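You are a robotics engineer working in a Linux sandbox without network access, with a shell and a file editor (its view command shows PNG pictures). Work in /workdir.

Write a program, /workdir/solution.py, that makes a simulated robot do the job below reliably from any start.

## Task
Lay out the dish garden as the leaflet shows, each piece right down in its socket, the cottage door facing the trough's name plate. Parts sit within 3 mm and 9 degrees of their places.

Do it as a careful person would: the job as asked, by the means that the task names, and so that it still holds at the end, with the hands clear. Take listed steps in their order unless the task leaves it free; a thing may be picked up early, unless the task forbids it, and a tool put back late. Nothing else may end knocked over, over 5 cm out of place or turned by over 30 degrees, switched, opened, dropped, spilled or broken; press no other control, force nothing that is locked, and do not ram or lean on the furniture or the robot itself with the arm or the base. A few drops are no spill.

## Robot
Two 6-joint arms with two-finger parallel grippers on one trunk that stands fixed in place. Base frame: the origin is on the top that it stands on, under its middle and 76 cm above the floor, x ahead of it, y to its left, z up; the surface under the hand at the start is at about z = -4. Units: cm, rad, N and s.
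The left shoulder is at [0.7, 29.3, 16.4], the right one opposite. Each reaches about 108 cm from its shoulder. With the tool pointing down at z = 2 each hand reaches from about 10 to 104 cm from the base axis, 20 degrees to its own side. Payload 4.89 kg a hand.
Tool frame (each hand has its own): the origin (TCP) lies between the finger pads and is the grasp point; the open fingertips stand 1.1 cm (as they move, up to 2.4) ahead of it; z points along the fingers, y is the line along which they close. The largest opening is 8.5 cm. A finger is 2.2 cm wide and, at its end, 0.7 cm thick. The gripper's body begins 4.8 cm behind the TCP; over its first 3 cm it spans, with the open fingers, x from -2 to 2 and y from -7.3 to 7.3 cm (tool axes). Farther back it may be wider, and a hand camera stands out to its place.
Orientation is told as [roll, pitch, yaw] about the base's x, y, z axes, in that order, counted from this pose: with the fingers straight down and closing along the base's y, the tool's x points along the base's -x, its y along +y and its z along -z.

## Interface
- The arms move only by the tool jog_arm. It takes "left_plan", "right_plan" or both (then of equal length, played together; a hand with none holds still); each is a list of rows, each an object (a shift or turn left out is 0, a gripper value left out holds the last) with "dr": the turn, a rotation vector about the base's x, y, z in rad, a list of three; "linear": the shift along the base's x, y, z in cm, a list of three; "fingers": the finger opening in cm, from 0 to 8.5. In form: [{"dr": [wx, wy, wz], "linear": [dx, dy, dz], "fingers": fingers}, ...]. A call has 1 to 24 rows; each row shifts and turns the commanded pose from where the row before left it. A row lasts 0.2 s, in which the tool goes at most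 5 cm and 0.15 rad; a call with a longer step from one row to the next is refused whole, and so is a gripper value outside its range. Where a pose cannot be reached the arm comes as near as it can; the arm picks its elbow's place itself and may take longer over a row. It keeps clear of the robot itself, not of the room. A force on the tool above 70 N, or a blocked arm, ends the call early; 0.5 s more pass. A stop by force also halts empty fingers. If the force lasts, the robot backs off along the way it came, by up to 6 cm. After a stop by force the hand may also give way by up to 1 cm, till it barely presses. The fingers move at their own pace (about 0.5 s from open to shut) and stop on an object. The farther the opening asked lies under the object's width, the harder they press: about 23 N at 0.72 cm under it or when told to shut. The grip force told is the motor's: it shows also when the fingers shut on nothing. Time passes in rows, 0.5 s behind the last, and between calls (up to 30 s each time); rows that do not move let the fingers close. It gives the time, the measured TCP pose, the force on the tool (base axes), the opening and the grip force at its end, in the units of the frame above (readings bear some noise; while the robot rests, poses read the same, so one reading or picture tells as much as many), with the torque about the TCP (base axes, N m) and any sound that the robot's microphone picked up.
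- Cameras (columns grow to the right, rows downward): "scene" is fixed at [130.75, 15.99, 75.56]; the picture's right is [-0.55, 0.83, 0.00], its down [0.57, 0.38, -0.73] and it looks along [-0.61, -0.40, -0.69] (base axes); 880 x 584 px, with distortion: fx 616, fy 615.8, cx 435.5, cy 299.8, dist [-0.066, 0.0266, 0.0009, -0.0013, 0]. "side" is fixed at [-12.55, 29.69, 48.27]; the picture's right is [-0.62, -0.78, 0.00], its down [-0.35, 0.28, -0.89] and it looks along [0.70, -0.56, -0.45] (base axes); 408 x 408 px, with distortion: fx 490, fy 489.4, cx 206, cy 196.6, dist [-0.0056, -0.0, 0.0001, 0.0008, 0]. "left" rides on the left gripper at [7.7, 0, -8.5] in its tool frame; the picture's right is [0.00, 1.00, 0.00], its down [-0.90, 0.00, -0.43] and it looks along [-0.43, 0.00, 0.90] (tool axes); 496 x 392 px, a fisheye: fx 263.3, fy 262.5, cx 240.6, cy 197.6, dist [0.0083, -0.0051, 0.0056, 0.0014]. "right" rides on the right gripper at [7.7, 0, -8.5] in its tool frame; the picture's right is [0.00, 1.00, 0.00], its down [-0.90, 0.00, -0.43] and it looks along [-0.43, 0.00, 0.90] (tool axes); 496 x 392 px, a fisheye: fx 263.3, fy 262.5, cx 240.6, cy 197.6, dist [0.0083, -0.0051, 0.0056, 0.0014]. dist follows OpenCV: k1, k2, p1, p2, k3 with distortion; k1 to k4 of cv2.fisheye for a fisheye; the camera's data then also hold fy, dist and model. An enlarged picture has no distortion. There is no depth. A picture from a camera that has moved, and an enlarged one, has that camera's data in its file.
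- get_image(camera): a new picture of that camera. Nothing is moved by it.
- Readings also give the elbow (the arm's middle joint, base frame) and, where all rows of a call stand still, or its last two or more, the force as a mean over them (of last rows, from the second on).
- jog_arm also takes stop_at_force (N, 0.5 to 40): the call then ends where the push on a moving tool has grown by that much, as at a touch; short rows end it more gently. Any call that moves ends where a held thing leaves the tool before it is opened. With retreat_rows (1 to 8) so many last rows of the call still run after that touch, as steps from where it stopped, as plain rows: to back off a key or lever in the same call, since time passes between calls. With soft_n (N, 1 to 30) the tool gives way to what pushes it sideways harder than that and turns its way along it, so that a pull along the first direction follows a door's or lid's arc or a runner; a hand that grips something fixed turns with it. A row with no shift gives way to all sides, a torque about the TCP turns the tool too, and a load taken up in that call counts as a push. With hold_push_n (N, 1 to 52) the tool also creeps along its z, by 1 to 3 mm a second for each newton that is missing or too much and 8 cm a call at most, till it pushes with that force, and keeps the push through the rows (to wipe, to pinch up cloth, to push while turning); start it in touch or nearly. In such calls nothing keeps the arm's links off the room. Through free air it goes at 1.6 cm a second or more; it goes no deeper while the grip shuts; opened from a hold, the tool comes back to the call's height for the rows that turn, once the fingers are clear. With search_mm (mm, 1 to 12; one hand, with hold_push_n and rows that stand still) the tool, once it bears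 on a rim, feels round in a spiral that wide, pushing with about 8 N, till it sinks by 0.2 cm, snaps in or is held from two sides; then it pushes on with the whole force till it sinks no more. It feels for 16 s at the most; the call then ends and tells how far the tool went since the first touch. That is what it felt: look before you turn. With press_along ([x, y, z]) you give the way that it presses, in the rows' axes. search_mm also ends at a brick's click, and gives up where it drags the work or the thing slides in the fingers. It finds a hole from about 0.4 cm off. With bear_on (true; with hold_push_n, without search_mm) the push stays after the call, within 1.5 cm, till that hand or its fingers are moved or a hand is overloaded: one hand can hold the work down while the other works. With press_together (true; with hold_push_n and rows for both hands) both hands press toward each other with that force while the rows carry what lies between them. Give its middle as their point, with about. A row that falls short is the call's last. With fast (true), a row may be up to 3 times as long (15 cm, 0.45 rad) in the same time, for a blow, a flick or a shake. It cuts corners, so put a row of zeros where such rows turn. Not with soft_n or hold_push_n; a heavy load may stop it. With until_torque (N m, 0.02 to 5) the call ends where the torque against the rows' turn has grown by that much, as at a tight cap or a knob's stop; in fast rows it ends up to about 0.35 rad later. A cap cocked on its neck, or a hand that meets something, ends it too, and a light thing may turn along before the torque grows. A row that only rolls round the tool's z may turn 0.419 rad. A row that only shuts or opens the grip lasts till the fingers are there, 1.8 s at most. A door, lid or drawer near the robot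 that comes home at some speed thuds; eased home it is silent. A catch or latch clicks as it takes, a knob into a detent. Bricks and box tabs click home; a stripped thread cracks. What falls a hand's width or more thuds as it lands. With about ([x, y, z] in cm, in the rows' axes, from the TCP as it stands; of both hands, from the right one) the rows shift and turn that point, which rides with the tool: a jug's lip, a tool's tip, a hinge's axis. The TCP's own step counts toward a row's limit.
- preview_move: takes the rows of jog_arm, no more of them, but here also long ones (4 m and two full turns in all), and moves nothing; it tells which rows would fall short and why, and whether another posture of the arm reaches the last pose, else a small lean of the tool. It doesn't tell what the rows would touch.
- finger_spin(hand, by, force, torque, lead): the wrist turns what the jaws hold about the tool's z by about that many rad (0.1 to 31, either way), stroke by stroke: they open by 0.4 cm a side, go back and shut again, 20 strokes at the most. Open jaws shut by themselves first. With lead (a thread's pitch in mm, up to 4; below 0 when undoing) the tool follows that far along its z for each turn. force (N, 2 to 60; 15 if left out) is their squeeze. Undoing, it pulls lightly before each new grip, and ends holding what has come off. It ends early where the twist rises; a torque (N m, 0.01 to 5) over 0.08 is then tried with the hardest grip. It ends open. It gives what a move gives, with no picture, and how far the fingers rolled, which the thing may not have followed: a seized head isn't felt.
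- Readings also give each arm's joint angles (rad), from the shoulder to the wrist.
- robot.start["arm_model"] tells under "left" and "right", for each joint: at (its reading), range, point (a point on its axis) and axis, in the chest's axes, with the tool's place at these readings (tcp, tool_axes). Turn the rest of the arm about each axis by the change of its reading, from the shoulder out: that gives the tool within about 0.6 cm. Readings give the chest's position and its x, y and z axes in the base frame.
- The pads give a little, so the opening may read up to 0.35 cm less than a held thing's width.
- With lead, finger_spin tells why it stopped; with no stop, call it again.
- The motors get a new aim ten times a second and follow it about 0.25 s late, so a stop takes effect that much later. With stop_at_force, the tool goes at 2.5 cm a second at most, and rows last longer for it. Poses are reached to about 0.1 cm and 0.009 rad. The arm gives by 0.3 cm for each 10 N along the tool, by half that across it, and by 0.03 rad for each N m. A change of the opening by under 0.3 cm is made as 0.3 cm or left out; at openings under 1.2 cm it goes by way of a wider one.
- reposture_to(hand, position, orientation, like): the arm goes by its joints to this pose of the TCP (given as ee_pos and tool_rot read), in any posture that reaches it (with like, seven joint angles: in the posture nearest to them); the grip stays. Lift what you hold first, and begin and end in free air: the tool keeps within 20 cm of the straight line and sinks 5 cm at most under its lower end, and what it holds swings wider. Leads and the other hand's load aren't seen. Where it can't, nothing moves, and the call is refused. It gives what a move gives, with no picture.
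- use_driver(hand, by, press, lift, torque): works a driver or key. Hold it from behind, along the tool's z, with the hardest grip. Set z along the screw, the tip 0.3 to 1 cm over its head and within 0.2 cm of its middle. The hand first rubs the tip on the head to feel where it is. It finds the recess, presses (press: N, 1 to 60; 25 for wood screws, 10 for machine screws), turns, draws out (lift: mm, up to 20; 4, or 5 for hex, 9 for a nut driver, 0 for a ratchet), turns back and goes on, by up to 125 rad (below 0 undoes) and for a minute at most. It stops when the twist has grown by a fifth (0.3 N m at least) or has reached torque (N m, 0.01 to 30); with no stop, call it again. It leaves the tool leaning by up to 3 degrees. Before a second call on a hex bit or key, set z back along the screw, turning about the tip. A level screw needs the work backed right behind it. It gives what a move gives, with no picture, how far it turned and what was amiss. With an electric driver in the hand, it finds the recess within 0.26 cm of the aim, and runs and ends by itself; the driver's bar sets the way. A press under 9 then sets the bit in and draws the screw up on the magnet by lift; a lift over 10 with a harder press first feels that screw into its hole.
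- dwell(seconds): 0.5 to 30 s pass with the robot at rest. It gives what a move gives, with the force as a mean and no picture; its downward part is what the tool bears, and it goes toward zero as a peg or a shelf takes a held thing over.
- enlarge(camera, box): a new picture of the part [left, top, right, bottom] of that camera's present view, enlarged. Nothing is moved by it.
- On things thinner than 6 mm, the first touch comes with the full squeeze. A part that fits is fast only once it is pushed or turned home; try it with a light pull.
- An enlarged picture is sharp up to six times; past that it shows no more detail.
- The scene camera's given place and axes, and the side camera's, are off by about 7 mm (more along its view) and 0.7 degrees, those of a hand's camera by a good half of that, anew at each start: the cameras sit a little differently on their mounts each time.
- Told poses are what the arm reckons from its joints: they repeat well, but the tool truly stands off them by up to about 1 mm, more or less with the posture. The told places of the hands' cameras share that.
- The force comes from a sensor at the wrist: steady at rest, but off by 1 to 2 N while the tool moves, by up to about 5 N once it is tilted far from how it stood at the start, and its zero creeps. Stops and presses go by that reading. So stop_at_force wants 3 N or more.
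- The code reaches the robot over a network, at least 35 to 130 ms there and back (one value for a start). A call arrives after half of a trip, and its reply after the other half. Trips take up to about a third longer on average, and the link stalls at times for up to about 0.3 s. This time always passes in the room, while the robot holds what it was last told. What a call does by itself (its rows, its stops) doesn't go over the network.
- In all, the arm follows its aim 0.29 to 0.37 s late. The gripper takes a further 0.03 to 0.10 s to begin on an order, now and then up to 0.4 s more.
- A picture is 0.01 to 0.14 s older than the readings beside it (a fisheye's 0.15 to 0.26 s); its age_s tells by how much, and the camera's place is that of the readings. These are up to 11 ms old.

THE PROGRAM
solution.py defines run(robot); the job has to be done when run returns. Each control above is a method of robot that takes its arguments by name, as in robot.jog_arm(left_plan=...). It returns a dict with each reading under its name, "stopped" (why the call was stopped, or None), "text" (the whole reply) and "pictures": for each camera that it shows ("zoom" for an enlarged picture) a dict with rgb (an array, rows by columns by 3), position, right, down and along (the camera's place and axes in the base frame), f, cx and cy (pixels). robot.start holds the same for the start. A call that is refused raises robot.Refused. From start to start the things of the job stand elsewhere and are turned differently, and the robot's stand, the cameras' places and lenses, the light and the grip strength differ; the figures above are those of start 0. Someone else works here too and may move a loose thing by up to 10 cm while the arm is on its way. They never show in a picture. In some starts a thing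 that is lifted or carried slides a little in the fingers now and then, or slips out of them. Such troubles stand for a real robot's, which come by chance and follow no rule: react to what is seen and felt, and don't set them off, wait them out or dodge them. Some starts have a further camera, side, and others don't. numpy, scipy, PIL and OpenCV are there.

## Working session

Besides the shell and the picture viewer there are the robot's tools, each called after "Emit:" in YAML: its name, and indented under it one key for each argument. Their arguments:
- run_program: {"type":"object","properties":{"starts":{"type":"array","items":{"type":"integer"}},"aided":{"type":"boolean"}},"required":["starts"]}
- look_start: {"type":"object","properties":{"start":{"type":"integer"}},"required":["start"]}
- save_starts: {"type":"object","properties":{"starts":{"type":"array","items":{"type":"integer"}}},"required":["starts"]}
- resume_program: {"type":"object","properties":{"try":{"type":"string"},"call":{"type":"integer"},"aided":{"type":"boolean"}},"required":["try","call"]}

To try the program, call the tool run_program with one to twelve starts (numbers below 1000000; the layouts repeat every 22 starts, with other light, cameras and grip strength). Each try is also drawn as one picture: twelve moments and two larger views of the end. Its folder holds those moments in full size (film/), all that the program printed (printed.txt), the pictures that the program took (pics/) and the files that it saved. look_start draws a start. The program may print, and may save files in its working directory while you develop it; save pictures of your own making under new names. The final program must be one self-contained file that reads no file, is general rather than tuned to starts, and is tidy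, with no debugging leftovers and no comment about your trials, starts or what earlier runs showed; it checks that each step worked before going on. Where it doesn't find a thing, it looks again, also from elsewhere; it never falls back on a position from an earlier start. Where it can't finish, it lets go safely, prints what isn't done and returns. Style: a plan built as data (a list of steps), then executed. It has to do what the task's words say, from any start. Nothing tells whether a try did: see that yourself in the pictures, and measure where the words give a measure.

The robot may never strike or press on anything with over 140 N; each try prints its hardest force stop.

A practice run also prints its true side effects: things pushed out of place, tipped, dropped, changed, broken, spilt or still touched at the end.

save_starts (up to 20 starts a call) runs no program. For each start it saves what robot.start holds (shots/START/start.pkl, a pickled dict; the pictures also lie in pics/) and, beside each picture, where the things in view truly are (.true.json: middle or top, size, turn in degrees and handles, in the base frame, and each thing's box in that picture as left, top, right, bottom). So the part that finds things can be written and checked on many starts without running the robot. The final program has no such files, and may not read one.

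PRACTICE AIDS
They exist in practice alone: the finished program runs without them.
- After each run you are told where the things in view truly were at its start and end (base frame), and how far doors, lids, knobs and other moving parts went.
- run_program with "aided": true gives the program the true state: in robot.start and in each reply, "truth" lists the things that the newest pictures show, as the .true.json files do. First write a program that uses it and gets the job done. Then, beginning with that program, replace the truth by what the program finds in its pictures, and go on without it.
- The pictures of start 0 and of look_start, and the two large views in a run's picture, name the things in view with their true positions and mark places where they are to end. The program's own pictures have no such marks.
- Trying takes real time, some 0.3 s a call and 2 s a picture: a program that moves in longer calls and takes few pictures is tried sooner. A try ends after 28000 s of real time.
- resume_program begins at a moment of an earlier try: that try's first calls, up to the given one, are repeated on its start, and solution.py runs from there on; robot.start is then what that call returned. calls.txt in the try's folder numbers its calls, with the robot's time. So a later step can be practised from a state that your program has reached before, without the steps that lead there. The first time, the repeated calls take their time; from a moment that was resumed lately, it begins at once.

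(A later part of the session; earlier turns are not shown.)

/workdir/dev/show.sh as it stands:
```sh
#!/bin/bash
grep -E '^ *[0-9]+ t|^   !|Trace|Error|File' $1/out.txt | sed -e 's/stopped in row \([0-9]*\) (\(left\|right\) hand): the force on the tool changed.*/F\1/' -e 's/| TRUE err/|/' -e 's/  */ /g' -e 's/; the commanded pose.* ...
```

Emit:
run_program:
  starts: [96,102,104,211,205,203,28,30,274,99,110,129]
  aided: true

```text
start 96: the program ran to its end; ended at 1219 s after 540 calls; force stops 0; side effects: none; picture: runs/030_start96/film.png
truly, at the start (base frame, cm): cottage middle [45.5, -31.2, -0.7], turned 153.0 degrees; cottage roof middle [21.6, -25.2, -2.1], turned -50.0 degrees; cottage chimney middle [54.8, -28.3, -1.1], turned -44.0 degrees; plug fern middle [103.3, -19.6, -1.1], turned 177.0 degrees; garden toadstool middle [55.9, -8.8, -0.7], turned 16.0 degrees; picket fence middle [35.5, -24.5, -0.8], turned -180.0 degrees; wishing well middle [27.8, -39.5, -1.3], turned -71.0 degrees; plug nerve plant middle [100.3, -6.8, -0.3], turned -27.0 degrees; lantern post middle [51.3, -27.1, -0.6], turned 177.0 degrees; picket fence middle [35.5, -17.4, -0.8], turned -180.0 degrees; garden bridge middle [40.9, -6.1, -0.9], turned -178.0 degrees; lantern firebox middle [91.6, -0.9, -2.9], turned -67.0 degrees; garden toadstool middle [29.7, -0.6, -1.9], turned 21.0 degrees; plug echeveria middle [31.1, -6.4, -0.2], turned 33.0 degrees; lantern roof middle [48.6, -6.7, -1.7], turned 60.0 degrees; straw beehive middle [88.1, -39.9, -2.8], turned 179.0 degrees
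truly, at the end (base frame, cm): cottage middle [83.5, -23.8, 1.9], turned 180.0 degrees; cottage roof middle [83.5, -23.7, 5.0], turned 180.0 degrees; cottage chimney middle [82.3, -23.7, 6.7], turned 0.0 degrees; plug fern middle [76.7, -24.9, 2.3], turned 37.0 degrees; garden toadstool middle [85.8, -17.8, 1.5], turned 51.0 degrees; picket fence middle [78.6, -12.6, 1.4], turned -180.0 degrees; wishing well middle [79.5, -17.5, 2.5], turned 0.0 degrees; plug nerve plant middle [68.6, -24.8, 1.9], turned 167.0 degrees; lantern post middle [64.7, -13.5, 1.6], turned 133.0 degrees; picket fence middle [84.8, -12.6, 1.4], turned -179.0 degrees; garden bridge middle [72.0, -18.0, 1.3], turned -180.0 degrees; lantern firebox middle [64.8, -13.5, 4.2], turned 59.0 degrees; garden toadstool middle [69.2, -13.0, 1.5], turned 11.0 degrees; plug echeveria middle [64.1, -24.7, 2.0], turned 117.0 degrees; lantern roof middle [64.8, -13.4, 5.9], turned 30.0 degrees; straw beehive middle [64.2, -19.3, 1.5], turned 72.0 degrees
fence: it slipped out of the fingers
Every piece was seen to sit in its place.

start 102: the program ran to its end; ended at 1450 s after 576 calls; force stops 0; side effects: none; picture: runs/030_start102/film.png
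truly, at the start (base frame, cm): cottage middle [39.7, -39.4, -2.2], turned 12.0 degrees; cottage roof middle [59.0, -26.0, -1.1], turned 43.0 degrees; cottage chimney middle [43.6, -5.5, -1.1], turned 93.0 degrees; plug fern middle [96.3, -40.6, -1.1], turned -152.0 degrees; garden toadstool middle [67.8, -4.9, -0.7], turned 139.0 degrees; picket fence middle [40.5, -24.5, -0.8], turned -180.0 degrees; wishing well middle [48.2, -5.3, -0.1], turned 43.0 degrees; plug nerve plant middle [106.1, -20.0, -0.3], turned 82.0 degrees; lantern post middle [32.5, -19.1, -0.6], turned 178.0 degrees; picket fence middle [40.5, -17.4, -0.8], turned -180.0 degrees; garden bridge middle [48.4, -23.2, -0.9], turned -137.0 degrees; lantern firebox middle [105.1, -27.1, -1.6], turned 142.0 degrees; garden toadstool middle [27.2, -25.5, -1.9], turned -147.0 degrees; plug echeveria middle [30.9, -37.8, -1.4], turned -15.0 degrees; lantern roof middle [55.0, -5.5, -1.7], turned 144.0 degrees; straw beehive middle [87.2, 3.9, -2.8], turned -54.0 degrees
truly, at the end (base frame, cm): cottage middle [88.2, -23.5, 1.9], turned 179.0 degrees; cottage roof middle [88.2, -23.5, 5.0], turned 179.0 degrees; cottage chimney middle [87.0, -23.5, 6.7], turned 89.0 degrees; plug fern middle [81.6, -24.5, 2.3], turned -155.0 degrees; garden toadstool middle [90.6, -17.7, 1.5], turned -10.0 degrees; picket fence middle [83.5, -12.4, 1.4], turned 179.0 degrees; wishing well middle [84.3, -17.4, 2.5], turned -2.0 degrees; plug nerve plant middle [73.7, -24.5, 1.9], turned -69.0 degrees; lantern post middle [69.5, -13.0, 1.6], turned -91.0 degrees; picket fence middle [89.7, -12.5, 1.4], turned 179.0 degrees; garden bridge middle [76.8, -17.8, 1.3], turned 179.0 degrees; lantern firebox middle [69.6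, -13.1, 4.2], turned 28.0 degrees; garden toadstool middle [74.0, -12.7, 1.5], turned -92.0 degrees; plug echeveria middle [68.8, -24.6, 2.0], turned -4.0 degrees; lantern roof middle [69.5, -13.1, 5.9], turned 110.0 degrees; straw beehive middle [69.0, -18.8, 1.5], turned 78.0 degrees
cottage: the fingers closed on nothing
Every piece was seen to sit in its place.

start 104: the program ran to its end; ended at 1178 s after 503 calls; force stops 0; side effects: none; picture: runs/030_start104/film.png
truly, at the start (base frame, cm): cottage middle [35.5, -44.8, -1.9], turned -176.0 degrees; cottage roof middle [53.1, -30.2, -1.1], turned 98.0 degrees; cottage chimney middle [47.6, -29.1, -1.1], turned -71.0 degrees; plug fern middle [99.1, -23.3, 0.1], turned -115.0 degrees; garden toadstool middle [55.4, -35.8, -0.7], turned 89.0 degrees; picket fence middle [35.5, -29.5, -0.8], turned -180.0 degrees; wishing well middle [33.4, -9.7, -0.1], turned -18.0 degrees; plug nerve plant middle [90.7, -43.1, -1.5], turned 126.0 degrees; lantern post middle [20.7, -23.5, -1.8], turned 59.0 degrees; picket fence middle [35.5, -22.4, -0.8], turned -180.0 degrees; garden bridge middle [23.4, -33.6, -2.0], turned 6.0 degrees; lantern firebox middle [71.8, -4.7, -2.9], turned 8.0 degrees; garden toadstool middle [42.2, -5.8, -1.9], turned 11.0 degrees; plug echeveria middle [20.0, -9.6, -1.4], turned -135.0 degrees; lantern roof middle [24.1, -43.2, -2.9], turned 125.0 degrees; straw beehive middle [102.0, -10.0, -2.0], turned 153.0 degrees
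truly, at the end (base frame, cm): cottage middle [83.6, -28.8, 1.9], turned -180.0 degrees; cottage roof middle [83.6, -28.7, 5.0], turned -180.0 degrees; cottage chimney middle [82.4, -28.7, 6.7], turned 90.0 degrees; plug fern middle [76.9, -29.9, 2.3], turned -176.0 degrees; garden toadstool middle [85.8, -22.9, 1.5], turned 142.0 degrees; picket fence middle [78.6, -17.8, 1.4], turned -179.0 degrees; wishing well middle [79.5, -22.7, 2.5], turned 0.0 degrees; plug nerve plant middle [68.8, -29.8, 1.9], turned 68.0 degrees; lantern post middle [64.7, -18.6, 1.6], turned -155.0 degrees; picket fence middle [84.8, -17.7, 1.4], turned 1.0 degrees; garden bridge middle [72.1, -23.2, 1.3], turned 0.0 degrees; lantern firebox middle [64.7, -18.6, 4.2], turned -116.0 degrees; garden toadstool middle [69.2, -18.2, 1.5], turned 12.0 degrees; plug echeveria middle [64.2, -30.1, 2.0], turned -15.0 degrees; lantern roof middle [64.8, -18.5, 5.9], turned -134.0 degrees; straw beehive middle [64.2, -24.5, 1.5], turned 35.0 degrees
fern: the fingers closed on nothing
Every piece was seen to sit in its place.

start 211: the program ran to its end; ended at 1516 s after 572 calls; force stops 0; side effects: none; picture: runs/030_start211/film.png
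truly, at the start (base frame, cm): cottage middle [43.5, -36.8, -0.7], turned -180.0 degrees; cottage roof middle [34.8, -8.6, -1.1], turned 10.0 degrees; cottage chimney middle [26.6, -15.3, -1.1], turned -83.0 degrees; plug fern middle [78.2, -10.1, 0.1], turned -175.0 degrees; garden toadstool middle [40.8, -20.9, -0.7], turned -109.0 degrees; picket fence middle [35.5, -29.5, -0.8], turned -180.0 degrees; wishing well middle [53.1, -36.3, -0.1], turned 57.0 degrees; plug nerve plant middle [100.4, -45.8, -1.5], turned -28.0 degrees; lantern post middle [37.3, -45.9, -1.8], turned 50.0 degrees; picket fence middle [35.5, -22.4, -0.8], turned -180.0 degrees; garden bridge middle [19.8, -42.7, -2.1], turned 52.0 degrees; lantern firebox middle [101.4, -16.1, -1.6], turned -30.0 degrees; garden toadstool middle [28.8, -8.4, -0.7], turned 31.0 degrees; plug echeveria middle [44.0, -9.4, -0.2], turned -27.0 degrees; lantern roof middle [28.0, -42.1, -2.9], turned -121.0 degrees; straw beehive middle [105.9, -22.4, -2.0], turned 143.0 degrees
truly, at the end (base frame, cm): cottage middle [83.3, -28.4, 1.9], turned -179.0 degrees; cottage roof middle [83.2, -28.4, 5.0], turned -179.0 degrees; cottage chimney middle [82.0, -28.5, 6.7], turned -89.0 degrees; plug fern middle [76.7, -29.6, 2.3], turned 135.0 degrees; garden toadstool middle [85.5, -22.5, 1.5], turned -77.0 degrees; picket fence middle [78.2, -17.4, 1.4], turned -179.0 degrees; wishing well middle [79.2, -22.3, 2.5], turned 1.0 degrees; plug nerve plant middle [68.7, -29.8, 1.9], turned -108.0 degrees; lantern post middle [64.3, -18.5, 1.6], turned 123.0 degrees; picket fence middle [84.4, -17.3, 1.4], turned 2.0 degrees; garden bridge middle [71.7, -22.9, 1.3], turned -179.0 degrees; lantern firebox middle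 [64.4, -18.4, 4.2], turned -134.0 degrees; garden toadstool middle [68.8, -18.0, 1.5], turned 37.0 degrees; plug echeveria middle [64.0, -30.0, 2.0], turned 25.0 degrees; lantern roof middle [64.4, -18.4, 5.9], turned -64.0 degrees; straw beehive middle [64.0, -24.3, 1.5], turned -58.0 degrees
Every piece was seen to sit in its place.

start 205: the program ran to its end; ended at 1050 s after 467 calls; force stops 0; side effects: none; picture: runs/030_start205/film.png
truly, at the start (base frame, cm): cottage middle [43.5, -36.8, -0.7], turned -180.0 degrees; cottage roof middle [36.9, -42.1, -2.1], turned -63.0 degrees; cottage chimney middle [29.1, -46.3, -2.3], turned -98.0 degrees; plug fern middle [95.2, -41.5, -1.1], turned -88.0 degrees; garden toadstool middle [48.5, -30.2, -0.7], turned 81.0 degrees; picket fence middle [35.5, -29.5, -0.8], turned -180.0 degrees; wishing well middle [27.5, -39.9, -0.1], turned -35.0 degrees; plug nerve plant middle [100.8, -32.1, -0.3], turned -65.0 degrees; lantern post middle [37.3, -34.4, -0.6], turned 41.0 degrees; picket fence middle [35.5, -22.4, -0.8], turned -180.0 degrees; garden bridge middle [43.7, -13.7, -0.9], turned 172.0 degrees; lantern firebox middle [85.4, -8.4, -1.6], turned 86.0 degrees; garden toadstool middle [52.7, -13.1, -0.7], turned 164.0 degrees; plug echeveria middle [18.6, -32.0, -1.4], turned 11.0 degrees; lantern roof middle [55.2, -20.6, -1.7], turned -166.0 degrees; straw beehive middle [96.0, -10.3, -0.8], turned -164.0 degrees
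truly, at the end (base frame, cm): cottage middle [83.5, -28.8, 1.9], turned -180.0 degrees; cottage roof middle [83.5, -28.8, 5.0], turned -180.0 degrees; cottage chimney middle [82.3, -28.9, 6.7], turned -90.0 degrees; plug fern middle [76.9, -29.8, 2.3], turned -153.0 degrees; garden toadstool middle [85.8, -22.9, 1.5], turned -62.0 degrees; picket fence middle [78.7, -17.7, 1.4], turned -180.0 degrees; wishing well middle [79.5, -22.6, 2.5], turned 0.0 degrees; plug nerve plant middle [68.7, -29.8, 1.9], turned 179.0 degrees; lantern post middle [64.8, -18.5, 1.6], turned 160.0 degrees; picket fence middle [84.9, -17.7, 1.4], turned 0.0 degrees; garden bridge middle [72.1, -23.0, 1.3], turned -180.0 degrees; lantern firebox middle [64.8, -18.5, 4.2], turned 23.0 degrees; garden toadstool middle [69.3, -18.1, 1.5], turned -131.0 degrees; plug echeveria middle [64.1, -29.6, 2.0], turned 124.0 degrees; lantern roof middle [64.8, -18.5, 5.9], turned -105.0 degrees; straw beehive middle [64.2, -24.2, 1.5], turned -20.0 degrees
Every piece was seen to sit in its place.

start 203: the program ran to its end; ended at 1395 s after 577 calls; force stops 0; side effects: none; picture: runs/030_start203/film.png
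truly, at the start (base frame, cm): cottage middle [43.5, -36.8, -0.7], turned -180.0 degrees; cottage roof middle [52.4, -36.1, -1.1], turned 169.0 degrees; cottage chimney middle [46.1, -25.1, -1.1], turned -31.0 degrees; plug fern middle [100.6, -36.7, 0.1], turned -85.0 degrees; garden toadstool middle [22.1, -33.4, -1.9], turned 79.0 degrees; picket fence middle [35.5, -29.5, -0.8], turned -180.0 degrees; wishing well middle [25.8, -9.1, -0.1], turned -161.0 degrees; plug nerve plant middle [91.4, -46.7, -1.5], turned 0.0 degrees; lantern post middle [37.6, -3.3, -3.0], turned -12.0 degrees; picket fence middle [35.5, -22.4, -0.8], turned -180.0 degrees; garden bridge middle [52.3, -18.6, -0.9], turned -154.0 degrees; lantern firebox middle [70.2, -5.6, -2.9], turned 0.0 degrees; garden toadstool middle [17.9, -27.1, -1.9], turned -149.0 degrees; plug echeveria middle [33.9, -44.3, -1.4], turned -34.0 degrees; lantern roof middle [43.4, -7.2, -2.2], turned 28.0 degrees; straw beehive middle [90.3, -38.6, -0.8], turned -53.0 degrees
truly, at the end (base frame, cm): cottage middle [83.3, -28.8, 1.9], turned -180.0 degrees; cottage roof middle [83.3, -28.7, 5.0], turned -180.0 degrees; cottage chimney middle [82.2, -28.7, 6.7], turned -90.0 degrees; plug fern middle [76.8, -29.9, 2.3], turned 155.0 degrees; garden toadstool middle [85.6, -23.0, 1.5], turned 107.0 degrees; picket fence middle [78.4, -17.7, 1.4], turned -179.0 degrees; wishing well middle [79.4, -22.6, 2.5], turned 180.0 degrees; plug nerve plant middle [68.8, -30.0, 1.9], turned -40.0 degrees; lantern post middle [64.5, -18.6, 1.6], turned -176.0 degrees; picket fence middle [84.6, -17.7, 1.4], turned 1.0 degrees; garden bridge middle [71.8, -23.2, 1.3], turned -179.0 degrees; lantern firebox middle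 [64.5, -18.6, 4.2], turned -142.0 degrees; garden toadstool middle [69.0, -18.2, 1.5], turned -112.0 degrees; plug echeveria middle [64.1, -30.1, 2.0], turned 42.0 degrees; lantern roof middle [64.4, -18.6, 5.9], turned -89.0 degrees; straw beehive middle [64.0, -24.4, 1.5], turned -101.0 degrees
fern: the hand has no room to set it down
Every piece was seen to sit in its place.

start 28: the program ran to its end; ended at 1290 s after 538 calls; force stops 0; side effects: none; picture: runs/030_start28/film.png
truly, at the start (base frame, cm): cottage middle [47.2, -29.6, -0.7], turned -144.0 degrees; cottage roof middle [39.1, -37.7, -2.3], turned 2.0 degrees; cottage chimney middle [58.4, -21.1, -1.1], turned 57.0 degrees; plug fern middle [104.7, -16.1, 0.1], turned 62.0 degrees; garden toadstool middle [58.3, -13.4, -0.7], turned -104.0 degrees; picket fence middle [40.5, -24.5, -0.8], turned -180.0 degrees; wishing well middle [25.7, -26.8, -1.3], turned 117.0 degrees; plug nerve plant middle [92.1, -39.4, -1.5], turned -48.0 degrees; lantern post middle [55.9, -1.1, -1.8], turned -114.0 degrees; picket fence middle [40.5, -17.4, -0.8], turned -180.0 degrees; garden bridge middle [25.9, -6.9, -2.1], turned 104.0 degrees; lantern firebox middle [109.3, -34.1, -2.8], turned 4.0 degrees; garden toadstool middle [76.6, -0.4, -1.9], turned 46.0 degrees; plug echeveria middle [36.8, -5.3, -0.2], turned 23.0 degrees; lantern roof middle [50.0, -13.0, -1.7], turned -131.0 degrees; straw beehive middle [72.8, -5.2, -0.8], turned -57.0 degrees
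truly, at the end (base frame, cm): cottage middle [88.6, -23.8, 1.9], turned 180.0 degrees; cottage roof middle [88.5, -23.8, 5.0], turned -180.0 degrees; cottage chimney middle [87.3, -23.8, 6.7], turned 0.0 degrees; plug fern middle [81.7, -24.7, 2.3], turned -72.0 degrees; garden toadstool middle [90.8, -17.9, 1.5], turned -84.0 degrees; picket fence middle [83.6, -12.7, 1.4], turned 180.0 degrees; wishing well middle [84.5, -17.5, 2.5], turned 179.0 degrees; plug nerve plant middle [73.8, -25.0, 1.9], turned -110.0 degrees; lantern post middle [69.7, -13.4, 1.6], turned 153.0 degrees; picket fence middle [89.8, -12.7, 1.4], turned 180.0 degrees; garden bridge middle [77.0, -18.1, 1.3], turned -180.0 degrees; lantern firebox middle [69.7, -13.4, 4.2], turned 62.0 degrees; garden toadstool middle [74.2, -13.1, 1.5], turned -68.0 degrees; plug echeveria middle [69.2, -24.8, 2.0], turned 50.0 degrees; lantern roof middle [69.7, -13.5, 5.9], turned -120.0 degrees; straw beehive middle [69.2, -19.3, 1.5], turned 9.0 degrees
yellow toadstool: the fingers closed on nothing
Every piece was seen to sit in its place.

start 30: the program ran to its end; ended at 2317 s after 726 calls; force stops 0; side effects: none; picture: runs/030_start30/film.png
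truly, at the start (base frame, cm): cottage middle [45.5, -31.2, -0.7], turned 153.0 degrees; cottage roof middle [21.6, -25.2, -2.1], turned -50.0 degrees; cottage chimney middle [54.8, -28.3, -1.1], turned -44.0 degrees; plug fern middle [103.3, -19.6, -1.1], turned 177.0 degrees; garden toadstool middle [55.9, -8.8, -0.7], turned 16.0 degrees; picket fence middle [35.5, -24.5, -0.8], turned -180.0 degrees; wishing well middle [27.8, -39.5, -1.3], turned -71.0 degrees; plug nerve plant middle [100.3, -6.8, -0.3], turned -27.0 degrees; lantern post middle [51.3, -27.1, -0.6], turned 177.0 degrees; picket fence middle [35.5, -17.4, -0.8], turned -180.0 degrees; garden bridge middle [40.9, -6.1, -0.9], turned -178.0 degrees; lantern firebox middle [91.6, -0.9, -2.9], turned -67.0 degrees; garden toadstool middle [29.7, -0.6, -1.9], turned 21.0 degrees; plug echeveria middle [31.1, -6.4, -0.2], turned 33.0 degrees; lantern roof middle [48.6, -6.7, -1.7], turned 60.0 degrees; straw beehive middle [88.1, -39.9, -2.8], turned 179.0 degrees
truly, at the end (base frame, cm): cottage middle [83.5, -23.7, 1.9], turned -180.0 degrees; cottage roof middle [83.5, -23.7, 5.0], turned -180.0 degrees; cottage chimney middle [82.3, -23.6, 6.7], turned 1.0 degrees; plug fern middle [76.7, -24.8, 2.3], turned 40.0 degrees; garden toadstool middle [85.8, -17.8, 1.5], turned 25.0 degrees; picket fence middle [78.7, -12.7, 1.4], turned 180.0 degrees; wishing well middle [79.5, -17.5, 2.5], turned 0.0 degrees; plug nerve plant middle [68.7, -24.8, 1.9], turned 169.0 degrees; lantern post middle [64.7, -13.5, 1.6], turned 128.0 degrees; picket fence middle [84.8, -12.7, 1.4], turned 1.0 degrees; garden bridge middle [72.0, -18.1, 1.3], turned -179.0 degrees; lantern firebox middle [64.6, -13.5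, 4.2], turned -80.0 degrees; garden toadstool middle [69.2, -13.1, 1.5], turned 173.0 degrees; plug echeveria middle [64.1, -24.7, 2.0], turned 139.0 degrees; lantern roof middle [64.6, -13.5, 5.9], turned 30.0 degrees; straw beehive middle [84.6, -41.7, -2.8], turned -28.0 degrees
beehive: it slipped out of the fingers
beehive: the hand met something on its way down
beehive: the hand met something on its way down
beehive: the hand met something on its way down
beehive: the fingers closed on nothing
beehive: no hand can take it where it lies
beehive: no hand can take it where it lies
beehive: no hand can take it where it lies
beehive: no hand can take it where it lies
beehive: no hand can take it where it lies
yellow toadstool: the fingers closed on nothing
beehive: no hand can take it where it lies
beehive: no hand can take it where it lies
beehive: no hand can take it where it lies
beehive: no hand can take it where it lies
beehive: no hand can take it where it lies
beehive: no hand can take it where it lies
beehive: no hand can take it where it lies
beehive: no hand can take it where it lies
beehive: no hand can take it where it lies
beehive: no hand can take it where it lies
beehive: no hand can take it where it lies
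CRASH ^^^^^^^^^^^^^^^^^
  File "solution.py", line 1843, in jog
    self.take(self.robot.jog_arm(**{side + "_plan": rows}, **options))
              ~~~~~~~~~~~~~~~~~~^^^^^^^^^^^^^^^^^^^^^^^^^^^^^^^^^^^^^
  File "solution.py", line 2554, in call
    raise TimeoutError('dev limit')
TimeoutError: dev limit

start 274: the program ran to its end; ended at 1019 s after 465 calls; force stops 0; side effects: none; picture: runs/030_start274/film.png
truly, at the start (base frame, cm): cottage middle [35.4, -44.8, -1.9], turned -159.0 degrees; cottage roof middle [42.5, -35.3, -1.1], turned 149.0 degrees; cottage chimney middle [42.3, -9.4, -1.1], turned 161.0 degrees; plug fern middle [89.6, -43.4, -1.1], turned 156.0 degrees; garden toadstool middle [20.1, -24.0, -1.9], turned -37.0 degrees; picket fence middle [35.5, -29.5, -0.8], turned 180.0 degrees; wishing well middle [29.2, -8.6, -0.1], turned 120.0 degrees; plug nerve plant middle [106.1, -26.9, -2.5], turned 97.0 degrees; lantern post middle [20.0, -38.6, -1.8], turned 16.0 degrees; picket fence middle [35.5, -22.4, -0.8], turned 180.0 degrees; garden bridge middle [56.0, -23.8, -0.9], turned -46.0 degrees; lantern firebox middle [94.9, -43.8, -2.8], turned 42.0 degrees; garden toadstool middle [75.2, -8.9, -0.7], turned 51.0 degrees; plug echeveria middle [60.0, -10.2, -0.2], turned 123.0 degrees; lantern roof middle [21.7, -29.3, -2.9], turned -110.0 degrees; straw beehive middle [95.1, -11.6, -0.8], turned -76.0 degrees
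truly, at the end (base frame, cm): cottage middle [83.5, -28.8, 1.9], turned 180.0 degrees; cottage roof middle [83.5, -28.7, 5.0], turned 180.0 degrees; cottage chimney middle [82.3, -28.7, 6.7], turned 180.0 degrees; plug fern middle [76.9, -29.9, 2.3], turned 121.0 degrees; garden toadstool middle [85.8, -22.9, 1.5], turned -19.0 degrees; picket fence middle [78.5, -17.6, 1.4], turned -180.0 degrees; wishing well middle [79.4, -22.5, 2.5], turned 180.0 degrees; plug nerve plant middle [68.9, -29.7, 1.9], turned 28.0 degrees; lantern post middle [64.7, -18.5, 1.6], turned -135.0 degrees; picket fence middle [84.7, -17.7, 1.4], turned 0.0 degrees; garden bridge middle [72.0, -23.1, 1.3], turned 1.0 degrees; lantern firebox middle [64.7, -18.5, 4.2], turned 0.0 degrees; garden toadstool middle [69.1, -18.1, 1.5], turned 59.0 degrees; plug echeveria middle [64.1, -29.9, 2.0], turned 52.0 degrees; lantern roof middle [64.7, -18.4, 5.9], turned -45.0 degrees; straw beehive middle [64.2, -24.3, 1.5], turned 173.0 degrees
Every piece was seen to sit in its place.

start 99: the program ran to its end; ended at 1895 s after 771 calls; force stops 0; side effects: none; picture: runs/030_start99/film.png
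truly, at the start (base frame, cm): cottage middle [48.5, -31.8, -0.7], turned -180.0 degrees; cottage roof middle [56.3, -16.1, -1.1], turned 7.0 degrees; cottage chimney middle [41.5, -6.5, -1.1], turned 143.0 degrees; plug fern middle [108.9, -12.6, -2.8], turned -40.0 degrees; garden toadstool middle [33.1, -39.7, -1.9], turned -122.0 degrees; picket fence middle [40.5, -24.5, -0.8], turned -180.0 degrees; wishing well middle [57.6, -7.5, -0.1], turned -6.0 degrees; plug nerve plant middle [103.1, -39.1, -2.5], turned 12.0 degrees; lantern post middle [62.9, -4.8, -0.6], turned 46.0 degrees; picket fence middle [40.5, -17.4, -0.8], turned 180.0 degrees; garden bridge middle [37.6, -1.4, -1.5], turned 97.0 degrees; lantern firebox middle [96.8, -20.1, -1.6], turned 73.0 degrees; garden toadstool middle [30.4, -5.4, -0.7], turned -159.0 degrees; plug echeveria middle [25.3, -29.4, -1.4], turned -115.0 degrees; lantern roof middle [49.0, -3.4, -1.7], turned -22.0 degrees; straw beehive middle [92.6, -34.6, -0.8], turned 67.0 degrees
truly, at the end (base frame, cm): cottage middle [88.5, -23.8, 1.9], turned 180.0 degrees; cottage roof middle [88.5, -23.8, 5.0], turned -180.0 degrees; cottage chimney middle [87.3, -23.8, 6.7], turned 90.0 degrees; plug fern middle [81.7, -24.8, 2.3], turned 13.0 degrees; garden toadstool middle [90.8, -17.9, 1.5], turned 2.0 degrees; picket fence middle [83.6, -12.7, 1.4], turned -179.0 degrees; wishing well middle [84.5, -17.6, 2.5], turned -1.0 degrees; plug nerve plant middle [73.8, -24.6, 1.9], turned 69.0 degrees; lantern post middle [69.7, -13.4, 1.6], turned 35.0 degrees; picket fence middle [89.8, -12.7, 1.4], turned -180.0 degrees; garden bridge middle [77.0, -18.1, 1.3], turned -180.0 degrees; lantern firebox middle [69.8,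 -13.4, 4.2], turned -65.0 degrees; garden toadstool middle [74.2, -13.1, 1.5], turned -136.0 degrees; plug echeveria middle [68.8, -25.0, 2.0], turned -118.0 degrees; lantern roof middle [69.8, -13.4, 5.9], turned -47.0 degrees; straw beehive middle [69.2, -19.3, 1.5], turned 32.0 degrees
fern: the hand has no room to set it down
Every piece was seen to sit in its place.

start 110: the program ran to its end; ended at 1366 s after 574 calls; force stops 0; side effects: none; picture: runs/030_start110/film.png
truly, at the start (base frame, cm): cottage middle [48.5, -31.8, -0.7], turned -180.0 degrees; cottage roof middle [61.2, -14.4, -1.1], turned -57.0 degrees; cottage chimney middle [35.3, -23.7, -1.1], turned -9.0 degrees; plug fern middle [102.8, -40.2, -2.5], turned -37.0 degrees; garden toadstool middle [63.3, -4.7, -0.7], turned 103.0 degrees; picket fence middle [40.5, -24.5, -0.8], turned -180.0 degrees; wishing well middle [50.1, -0.9, -1.3], turned -122.0 degrees; plug nerve plant middle [105.8, -18.6, -0.3], turned 171.0 degrees; lantern post middle [53.8, -23.0, -0.6], turned -140.0 degrees; picket fence middle [40.5, -17.4, -0.8], turned -180.0 degrees; garden bridge middle [60.8, -28.3, -0.9], turned 23.0 degrees; lantern firebox middle [94.2, -37.8, -2.9], turned -175.0 degrees; garden toadstool middle [22.4, -23.8, -1.9], turned 147.0 degrees; plug echeveria middle [41.1, -38.5, -1.4], turned -36.0 degrees; lantern roof middle [23.5, -10.3, -2.9], turned 147.0 degrees; straw beehive middle [81.7, -7.0, -0.8], turned -170.0 degrees
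truly, at the end (base frame, cm): cottage middle [88.3, -24.0, 1.9], turned 180.0 degrees; cottage roof middle [88.3, -23.9, 5.0], turned 180.0 degrees; cottage chimney middle [87.1, -23.9, 6.7], turned -91.0 degrees; plug fern middle [81.6, -24.9, 2.3], turned -107.0 degrees; garden toadstool middle [90.6, -18.0, 1.5], turned -43.0 degrees; picket fence middle [83.3, -12.8, 1.4], turned -180.0 degrees; wishing well middle [84.2, -17.8, 2.5], turned 180.0 degrees; plug nerve plant middle [73.7, -24.8, 1.9], turned 11.0 degrees; lantern post middle [69.5, -13.6, 1.6], turned -163.0 degrees; picket fence middle [89.6, -12.9, 1.4], turned 180.0 degrees; garden bridge middle [76.8, -18.2, 1.3], turned -1.0 degrees; lantern firebox middle [69.5, -13.6, 4.2], turned 134.0 degrees; garden toadstool middle [74.0, -13.2, 1.5], turned -170.0 degrees; plug echeveria middle [68.6, -25.1, 2.0], turned -97.0 degrees; lantern roof middle [69.5, -13.6, 5.9], turned 162.0 degrees; straw beehive middle [68.9, -19.4, 1.5], turned 101.0 degrees
fern: it slipped out of the fingers
fern: it slipped out of the fingers
cottage roof: the fingers closed on nothing
yellow toadstool: it slipped out of the fingers
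Every piece was seen to sit in its place.

start 129: the program ran to its end; ended at 1616 s after 680 calls; force stops 0; side effects: none; picture: runs/030_start129/film.png
truly, at the start (base frame, cm): cottage middle [40.1, -39.9, -1.9], turned 113.0 degrees; cottage roof middle [32.1, -40.1, -2.3], turned -174.0 degrees; cottage chimney middle [53.0, -29.8, -1.1], turned 163.0 degrees; plug fern middle [105.4, -39.2, -1.1], turned -50.0 degrees; garden toadstool middle [27.8, -24.8, -1.9], turned -134.0 degrees; picket fence middle [40.5, -24.5, -0.8], turned -180.0 degrees; wishing well middle [57.6, -22.9, -0.1], turned -77.0 degrees; plug nerve plant middle [91.3, -5.4, -0.3], turned -48.0 degrees; lantern post middle [37.0, 1.0, -3.0], turned -6.0 degrees; picket fence middle [40.5, -17.4, -0.8], turned -180.0 degrees; garden bridge middle [45.0, -11.4, -0.9], turned 169.0 degrees; lantern firebox middle [108.6, -28.4, -2.8], turned -19.0 degrees; garden toadstool middle [43.6, -4.5, -0.7], turned 126.0 degrees; plug echeveria middle [24.0, -8.8, -1.4], turned -157.0 degrees; lantern roof middle [58.3, -8.1, -1.7], turned -100.0 degrees; straw beehive middle [77.2, -2.2, -2.0], turned 152.0 degrees
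truly, at the end (base frame, cm): cottage middle [88.5, -23.8, 1.9], turned 180.0 degrees; cottage roof middle [88.5, -23.8, 5.0], turned -180.0 degrees; cottage chimney middle [87.3, -23.8, 6.7], turned -179.0 degrees; plug fern middle [81.9, -24.7, 2.3], turned -124.0 degrees; garden toadstool middle [90.8, -17.8, 1.5], turned -39.0 degrees; picket fence middle [83.7, -12.6, 1.4], turned 180.0 degrees; wishing well middle [84.5, -17.6, 2.5], turned 0.0 degrees; plug nerve plant middle [73.7, -24.7, 1.9], turned 137.0 degrees; lantern post middle [69.7, -13.4, 1.6], turned -140.0 degrees; picket fence middle [89.9, -12.6, 1.4], turned -180.0 degrees; garden bridge middle [77.0, -18.1, 1.3], turned 0.0 degrees; lantern firebox middle [69.7, -13.4, 4.2], turned 179.0 degrees; garden toadstool middle [74.2, -13.1, 1.5], turned 159.0 degrees; plug echeveria middle [69.0, -25.1, 2.0], turned -62.0 degrees; lantern roof middle [69.6, -13.4, 5.9], turned -150.0 degrees; straw beehive middle [69.3, -19.3, 1.5], turned 60.0 degrees
fern: it slipped out of the fingers
fern: it doesn't sit in the hand as it should
Every piece was seen to sit in its place.
```

```bash
cd /workdir; python dev/ev.py 030 | cut -c1-220; bash dev/show.sh runs/030_start30 170 | grep -n "beehive\|!" | head -50
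```

```text
030_start102 n16 drift [-0.22  0.31] -0.6deg worst [0.08 0.   1.37] ok | lean [] sound 0  cpu 354.18 real 3743.01 [] 
030_start104 n16 drift [ 0.05 -0.07] 0.4deg worst [0.14 0.   0.62] ok | lean [] sound 0  cpu 229.97 real 2882.96 [] 
030_start110 n16 drift [-0.23 -0.15] -0.1deg worst [0.1 0.  0.9] ok | lean [('right forearm', '4'), ('right forearm', '5')] sound 0  cpu 272.59 real 3292.76 [] 
030_start129 n16 drift [0.01 0.02] -0.1deg worst [0.13 0.   1.05] ok | lean [('right forearm', '6')] sound 0  cpu 345.13 real 3931.24 [] 
030_start203 n16 drift [-0.18 -0.07] 0.3deg worst [0.12 0.   0.67] ok | lean [] sound 0  cpu 362.15 real 3513.97 [] 
030_start205 n16 drift [ 0.05 -0.02] -0.2deg worst [0.09 0.   0.22] ok | lean [] sound 0  cpu 232.63 real 2661.63 [] 
030_start211 n16 drift [-0.28  0.2 ] 0.9deg worst [0.1  0.   1.09] ok | lean [] sound 0  cpu 583.20 real 3879.54 [] 
030_start274 n16 drift [-0.03  0.01] 0.1deg worst [0.09 0.   0.87] ok | lean [] sound 0  cpu 195.92 real 2601.09 [] 
030_start28 n16 drift [ 0.01 -0.  ] -0.0deg worst [0.1  0.   0.95] ok | lean [('right forearm', '9'), ('right forearm', '5')] sound 0  cpu 334.19 real 3201.41 [] 
030_start30 n16 drift [0.   0.02] 0.2deg worst [0.14 0.   0.76] BAD straw beehive d30.30 dz4.3 yaw0 tilt106 | lean [] sound 0  cpu 1452.65 real 5512.87 ['be
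030_start96 n16 drift [0.02 0.04] 0.1deg worst [0.1  0.   0.92] ok | lean [] sound 0  cpu 261.78 real 3088.84 [] 
030_start99 n16 drift [ 0.01 -0.  ] -0.2deg worst [0.08 0.   1.19] ok | lean [] sound 0  cpu 535.84 real 4372.72 [] 
17: 17 t70 c31 found beehive q 0.79 foot [ 13.3 -18.54 -2.08] tilt 104.6 yaw 65 | [0.08 0.14 0.2 ] tilt 106 yaw 179.0 foot -4.8
69: 69 t517 c212 study beehive q 0.80 foot [ 13.26 -18.8 -2.2 ] tilt 106.2 yaw 61 | [ 0.04 -0.11 0.02] tilt 106 yaw 179.0 foot -4.8
70: 70 t517 c212 move beehive right stage w2.60 cost 8.0 tilts 27/40 cam low tip-foot [-0.18 0.08 2.19] 
71: 71 t530 c215 confirm beehive q 0.89 foot [ 13.34 -18.77 -2.11] tilt 106.3 yaw 61 True | [ 0.12 -0.08 0.12] tilt 106 yaw 179.0 foot -4.8
72: 72 t530 c215 move beehive right stage w2.60 cost 7.6 tilts 27/40 cam low tip-foot [ 0.03 -0.01 2.38] 
74: ! 221 stopped in row 4 (right hand): the held thing left the tool
75: 74 t541 c221 SETBACK beehive it slipped out of the fingers 
76: 75 t547 c226 found beehive q 0.73 foot [ 15. -18.62 -2.17] tilt 107.5 yaw -0 | [ 0.05 -0.01 0.02] tilt 106 yaw 176.0 foot -4.7
77: 76 t561 c232 study beehive q 0.64 foot [ 13.19 -18.09 -2.21] tilt 106.9 yaw -5 | [ 0.14 -0.16 -0. ] tilt 106 yaw 178.0 foot -4.7
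78: 77 t561 c232 move beehive right fetch w2.60 cost 2.8 tilts 40/40 cam low tip-foot [-0.47 0.78 1.96] 
79: 78 t592 c235 confirm beehive q 0.86 foot [ 13.13 -18.11 -2.21] tilt 106.7 yaw -5 True | [ 0.08 -0.18 0. ] tilt 106 yaw 178.0 foot -4.7
80: 79 t592 c235 move beehive right fetch w2.60 cost 2.7 tilts 40/40 cam low tip-foot [-0.47 0.78 1.96] 
81: 80 t617 c237 SETBACK beehive the hand met something on its way down 
82: 81 t624 c244 study beehive q 0.82 foot [ 13.15 -18.12 -2.16] tilt 106.8 yaw -12 | [ 0.1 -0.18 0.05] tilt 106 yaw 178.0 foot -4.7
83: 82 t624 c244 move beehive right fetch w2.60 cost 3.6 tilts 38/38 cam up tip-foot [-0.38 0.82 1.9 ] 
84: 83 t663 c248 confirm beehive q 0.85 foot [ 13.07 -18. -2.22] tilt 107.0 yaw -12 True | [ 0.03 -0.06 -0.02] tilt 106 yaw 178.0 foot -4.7
85: 84 t663 c248 move beehive right fetch w2.60 cost 3.6 tilts 35/35 cam up tip-foot [-0.34 0.83 1.87] 
86: 85 t687 c250 SETBACK beehive the hand met something on its way down 
87: 86 t707 c259 study beehive q 0.79 foot [ 13.08 -18.09 -2.17] tilt 106.7 yaw -7 | [ 0.03 -0.15 0.04] tilt 106 yaw 178.0 foot -4.7
88: 87 t707 c259 move beehive right fetch w2.60 cost 3.1 tilts 25/25 cam low tip-foot [-0.25 0.88 2.03] 
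89: 88 t736 c262 confirm beehive q 0.88 foot [ 13.12 -18.1 -2.22] tilt 106.5 yaw -7 True | [ 0.08 -0.17 -0.01] tilt 106 yaw 178.0 foot -4.7
90: 89 t736 c262 move beehive right fetch w2.60 cost 4.0 tilts 30/30 cam low tip-foot [-0.29 0.5 1.9 ] 
91: 90 t758 c264 SETBACK beehive the hand met something on its way down 
92: 91 t766 c271 study beehive q 0.81 foot [ 13.12 -18.14 -2.2 ] tilt 106.8 yaw -6 | [ 0.08 -0.19 0. ] tilt 106 yaw 178.0 foot -4.7
93: 92 t766 c271 move beehive right fetch w2.60 cost 4.0 tilts 12/13 cam low tip-foot [-0.17 0.57 2.06] 
94: 93 t799 c274 confirm beehive q 0.91 foot [ 13.11 -18.17 -2.23] tilt 106.6 yaw -7 True | [ 0.07 -0.23 -0.02] tilt 106 yaw 178.0 foot -4.7
95: 94 t799 c274 move beehive right fetch w2.60 cost 4.0 tilts 40/40 cam up tip-foot [-0.46 0.79 1.96] 
96: 95 t831 c278 confirm beehive q 0.88 foot [ 13.06 -17.98 -2.25] tilt 106.9 yaw -7 True | [ 0.02 -0.04 -0.05] tilt 106 yaw 178.0 foot -4.7
97: 96 t831 c278 move beehive right fetch w2.60 cost 5.7 tilts 35/35 cam up tip-foot [-0.36 0.83 1.88] 
99: 98 t860 c282 SETBACK beehive the fingers closed on nothing 
100: 99 t866 c287 found beehive q 0.78 foot [ 10.94 -20.88 -2.15] tilt 106.3 yaw 31 | [ 0.1 -0.09 0.07] tilt 106 yaw -28.0 foot -5.0
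101:100 t896 c297 study beehive q 0.82 foot [ 10.92 -20.94 -2.13] tilt 106.2 yaw 38 | [ 0.04 -0.13 0.1 ] tilt 106 yaw -28.0 foot -5.0
107:106 t970 c315 SETBACK beehive no hand can take it where it lies 
108:107 t1010 c329 study beehive q 0.81 foot [ 10.94 -20.9 -2.18] tilt 105.6 yaw 66 | [ 0.07 -0.1 0.07] tilt 106 yaw -28.0 foot -5.0
109:108 t1010 c329 SETBACK beehive no hand can take it where it lies 
110:109 t1071 c341 study beehive q 0.81 foot [ 10.95 -20.94 -2.14] tilt 106.1 yaw 73 | [ 0.08 -0.14 0.1 ] tilt 106 yaw -28.0 foot -5.0
111:110 t1071 c341 SETBACK beehive no hand can take it where it lies 
112:111 t1117 c349 study beehive q 0.81 foot [ 10.94 -20.95 -2.15] tilt 106.1 yaw 67 | [ 0.06 -0.15 0.09] tilt 106 yaw -28.0 foot -5.0
113:112 t1117 c349 SETBACK beehive no hand can take it where it lies 
114:113 t1166 c358 study beehive q 0.80 foot [ 10.92 -20.96 -2.16] tilt 105.9 yaw 64 | [ 0.03 -0.15 0.08] tilt 106 yaw -28.0 foot -5.0
115:114 t1166 c358 SETBACK beehive no hand can take it where it lies 
207:206 t1762 c627 study beehive q 0.81 foot [ 10.96 -20.94 -2.09] tilt 106.3 yaw 67 | [ 0.07 -0.13 0.14] tilt 106 yaw -28.0 foot -5.0
208:207 t1762 c627 SETBACK beehive no hand can take it where it lies 
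209:208 t1809 c635 study beehive q 0.80 foot [ 10.99 -20.93 -2.13] tilt 106.0 yaw 65 | [ 0.1 -0.12 0.11] tilt 106 yaw -28.0 foot -5.0
210:209 t1809 c635 SETBACK beehive no hand can take it where it lies 
211:210 t1858 c644 study beehive q 0.81 foot [ 10.92 -20.97 -2.16] tilt 106.2 yaw 40 | [ 0.04 -0.16 0.07] tilt 106 yaw -28.0 foot -5.0
212:211 t1858 c644 SETBACK beehive no hand can take it where it lies 
213:212 t1906 c653 study beehive q 0.82 foot [ 10.93 -20.96 -2.16] tilt 106.2 yaw 35 | [ 0.05 -0.16 0.07] tilt 106 yaw -28.0 foot -5.0
214:213 t1906 c653 SETBACK beehive no hand can take it where it lies 
215:214 t1955 c662 study beehive q 0.81 foot [ 10.93 -20.99 -2.16] tilt 106.4 yaw 46 | [ 0.05 -0.18 0.07] tilt 106 yaw -28.0 foot -5.0
```

```bash
cd /workdir; sed -n 1,187p src/g_kit.py | grep -n "class Lump" ; sed -n '/^PAD_HALF/,$p' src/g_kit.py; grep -n -A5 '"beehive"' src/g_kit.py; ls runs/030_start30 | grep "n0[789]" | grep jpg | tr '\n' ' '; python - <<'E'
import cv2,numpy as np,glob
ims=[cv2.imread(glob.glob(f'/workdir/runs/030_start30/n{n:03d}_*.jpg')[0]) for n in (71,78,100)]
w=max(i.shape[1] for i in ims)
cv2.imwrite('/workdir/v/a.png',np.vstack([np.pad(i,((0,0),(0,w-i.shape[1]),(0,0))) for i in ims]))
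E
```

```text
172:class Lump:
PAD_HALF, PAD_LENGTH = 1.1, 3.75
Holds = namedtuple("Holds", "pinch tools costs")


def holds_of(body, pinch, step=10):
    """Tool poses, in the piece's frame, in which the pads take that pinch, each with a cost.

    A hold costs more where it is infirm, and where the hand's camera would look along the piece and miss a tilt.
    """
    tip, middle = fingertip(pinch.width), np.array([0, 0, np.mean(pinch.zs)])
    axes = spin(np.outer(np.arange(180, -180, -step) * DEG, Y)) @ TOOL_DOWN
    on_pad = np.array([[x, 0, tip - bite] for x in (-0.6, 0, 0.6) for bite in (-0.4, 0, 0.25, 0.55, 0.9, 1.4)]
                      + [[x, 0, tip - 0.2] for x in (-0.9, 0.9)])
    tools = (pose(middle, axes)[:, None] @ pose(-on_pad)).reshape(-1, 4, 4)
    face = np.array([[x, 0, z] for x in np.linspace(-pinch.half, pinch.half, 15) for z in np.linspace(*pinch.zs, 15)])
    x, _, z = np.moveaxis(carry(inv(tools), face), -1, 0)
    inside = np.clip(np.minimum(PAD_HALF - np.abs(x), PAD_LENGTH / 2 - np.abs(z - tip + PAD_LENGTH / 2)), 0, 0.6)
    cover, deepest = inside.sum(1) + 1e-9, inside.max(1)
    costs = (1 - cover / cover.max() + 0.4 * np.abs(inside @ face[:, 0]) / cover
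             + np.interp(deepest, (0.2, 0.3, 0.6), (2.2, 0.6, 0))
             + np.interp(angle_between(carry(tools, CAMERA_IN_TOOL[:3, 3]) - middle, Z) / DEG, (12, 24), (0.8, 0)))
    tools = pose(rotation=spin(pinch.yaw * DEG * Z)) @ tools
    balls = np.vstack([hand_balls(pinch.width + 0.15)] + [
        chain([x, y, tip + 0.2, 0], [x, y, tip - PAD_LENGTH, 0], 9)
        for x in np.linspace(-1.3, 1.3, 7) for y in np.array([-1, 1]) * (pinch.width / 2 + 0.09)])
    tools, costs = tools[deepest > 0.19], costs[deepest > 0.19]
    free = np.array([np.all(body.distance(carry(tool, balls[:, :3])) > balls[:, 3]) for tool in tools])
    return Holds(pinch, tools[free], costs[free])


def bulk_of(corners):
    """An upright drum or block round these corners, whichever is smaller."""
    low, high = corners.min(0), corners.max(0)
    middle = (low + high)[:2] / 2
    radius = np.linalg.norm(corners[:, :2] - middle, axis=1).max()
    if np.pi * radius ** 2 < np.prod((high - low)[:2]):
        return drum(radius, (low[2], high[2]), middle)
    return block(*zip(low, high))


class Kind:
    """A sort of piece: its shape, how often it repeats round its upright axis (0: round), and its telltale paint."""

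    def __init__(self, name, repeats, mark):
        self.name, self.repeats, self.mark = name, repeats, PAINT_NAMES.index(mark)
        parts = PARTS[name]
        self.shape = Shape(parts, self.mark)
        self.body = Shape([part for part in parts if part.paint != "leaves"])
        self.leafy = len(self.body.parts) < len(parts)
        self.bulk = [bulk_of(part.corners) for part in parts] if len(parts) < 7 else [bulk_of(self.shape.corners)]
        self.same = pose(rotation=spin(np.outer(np.linspace(0, 2 * np.pi, repeats or 24, endpoint=False), Z)))

    @cached_property
    def holds(self):
        return [holds_of(self.body, pinch) for pinch in PINCHES[self.name]]

    @cached_property
    def rests(self):
        """The directions, in its own frame, that can point up while the piece rests on level ground."""
        ups = []
        for shape in (self.body, self.shape):
            planes = ConvexHull(shape.corners).equations
            feet = self.body.middle - (planes[:, :3] @ self.body.middle + planes[:, 3])[:, None] * planes[:, :3]
            ups.append(-planes[(feet @ planes[:, :3].T + planes[:, 3]).max(1) < 0.05, :3])
        return np.vstack(ups)

    def yaws(self, step):
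        return np.arange(0, 360 / self.repeats, step) * DEG if self.repeats else np.zeros(1)

    def upright(self):
        return spin(np.outer(self.yaws(15), Z))

    def look_alikes(self):
        """Turns about its middle after which the piece may look much the same."""
        turns = [np.pi * X] + [np.pi / 2 * Z, np.pi * Y] * (self.repeats in (1, 2))
        return [pose(self.shape.middle, spin(turn)) @ pose(-self.shape.middle) for turn in turns]

    def tumbled(self):
        """Rotations that cover all the ways in which the piece can lie."""
        leans = [spin(heading * Z) @ spin(tilt * DEG * Y) for tilt in (25, 50, 70, 90, 110, 135, 160, 180)
                 for heading in np.linspace(0, 2 * np.pi, int(1.5 + 15 * np.sin(tilt * DEG)), endpoint=False)]
        return (np.array(leans)[:, None] @ spin(np.outer(self.yaws(30), Z))).reshape(-1, 3, 3)


class Lump:
    """Stands in for a piece that is to be pinched just anyhow, between level jaws."""

    def __init__(self, width, height, span, step):
        self.shape = self.body = Shape([lathe("wood", [(width / 2, 0), (width / 2, height)])])
        self.same = pose(rotation=spin(np.outer(np.arange(0, 360, 15) * DEG, Z)))
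        self.holds = [holds_of(self.body, Pinch(0, width, 0, (0.35 * height, 0.55 * height), span), step)]


KINDS = {kind.name: kind for kind in (
    Kind("echeveria", 0, "teal"), Kind("nerve plant", 0, "pink"), Kind("fern", 0, "lime"),
    Kind("cottage", 1, "plaster"), Kind("cottage roof", 1, "brick"), Kind("chimney", 4, "stone"),
    Kind("beehive", 0, "straw"), Kind("bridge", 2, "rail"), Kind("well", 2, "stone"),
    Kind("yellow toadstool", 0, "yellow"), Kind("red toadstool", 0, "red"), Kind("fence", 2, "white"),
    Kind("lantern post", 0, "stone"), Kind("firebox", 0, "stone"), Kind("lantern roof", 0, "slate"),
)}
35:    "beehive": [
36-        peg("soil", 0.5, 1.17, 0.15),
37-        lathe("straw", [(1.3, 1.17), (1.25, 1.96), (1.09, 2.76), (0.81, 3.46), (0.37, 4.1)])],
38-    "bridge": [
39-        peg("soil", 0.3, 1.7, 0.09, (-2.4, 0)), peg("soil", 0.3, 1.7, 0.09, (2.4, 0)),
40-        *arch("deck", 3.1, (-0.97, 0.97), (1.4, 1.9), 0.8),
--
79:    "beehive": [Pinch(0, 2.6, 0, (1.17, 1.96), 3.6)],
80-    "bridge": [Pinch(0, 2.42, 1.5, (2.2, 3.6), 3.5), Pinch(90, 6.2, 1.1, (1.4, 3.0), 7.3)],
81-    "well": [Pinch(0, 2.6, 0, (0.9, 4.1), 3.7), Pinch(90, 3.0, 0.6, (4.0, 4.7), 4.1)],
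82-    "yellow toadstool": CAP_PINCHES, "red toadstool": CAP_PINCHES,
83-    "fence": [Pinch(0, 0.44, 1.4, (1.5, 3.7), 2.0)] + [Pinch(90, 4.6, 0, zs, 5.6) for zs in ((0, 4.0), (3.2, 3.6))],
84-    "lantern post": [Pinch(0, 1.2, 0, (2.12, 3.6), 2.3), Pinch(0, 2.4, 0, (1.2, 1.73), 3.4)],
--
184:    Kind("beehive", 0, "straw"), Kind("bridge", 2, "rail"), Kind("well", 2, "stone"),
185-    Kind("yellow toadstool", 0, "yellow"), Kind("red toadstool", 0, "red"), Kind("fence", 2, "white"),
186-    Kind("lantern post", 0, "stone"), Kind("firebox", 0, "stone"), Kind("lantern roof", 0, "slate"),
187-)}
n071_confirm.jpg n076_study.jpg n078_confirm.jpg n081_study.jpg n083_confirm.jpg n086_study.jpg n088_confirm.jpg n091_study.jpg n093_confirm.jpg n095_confirm.jpg 
```

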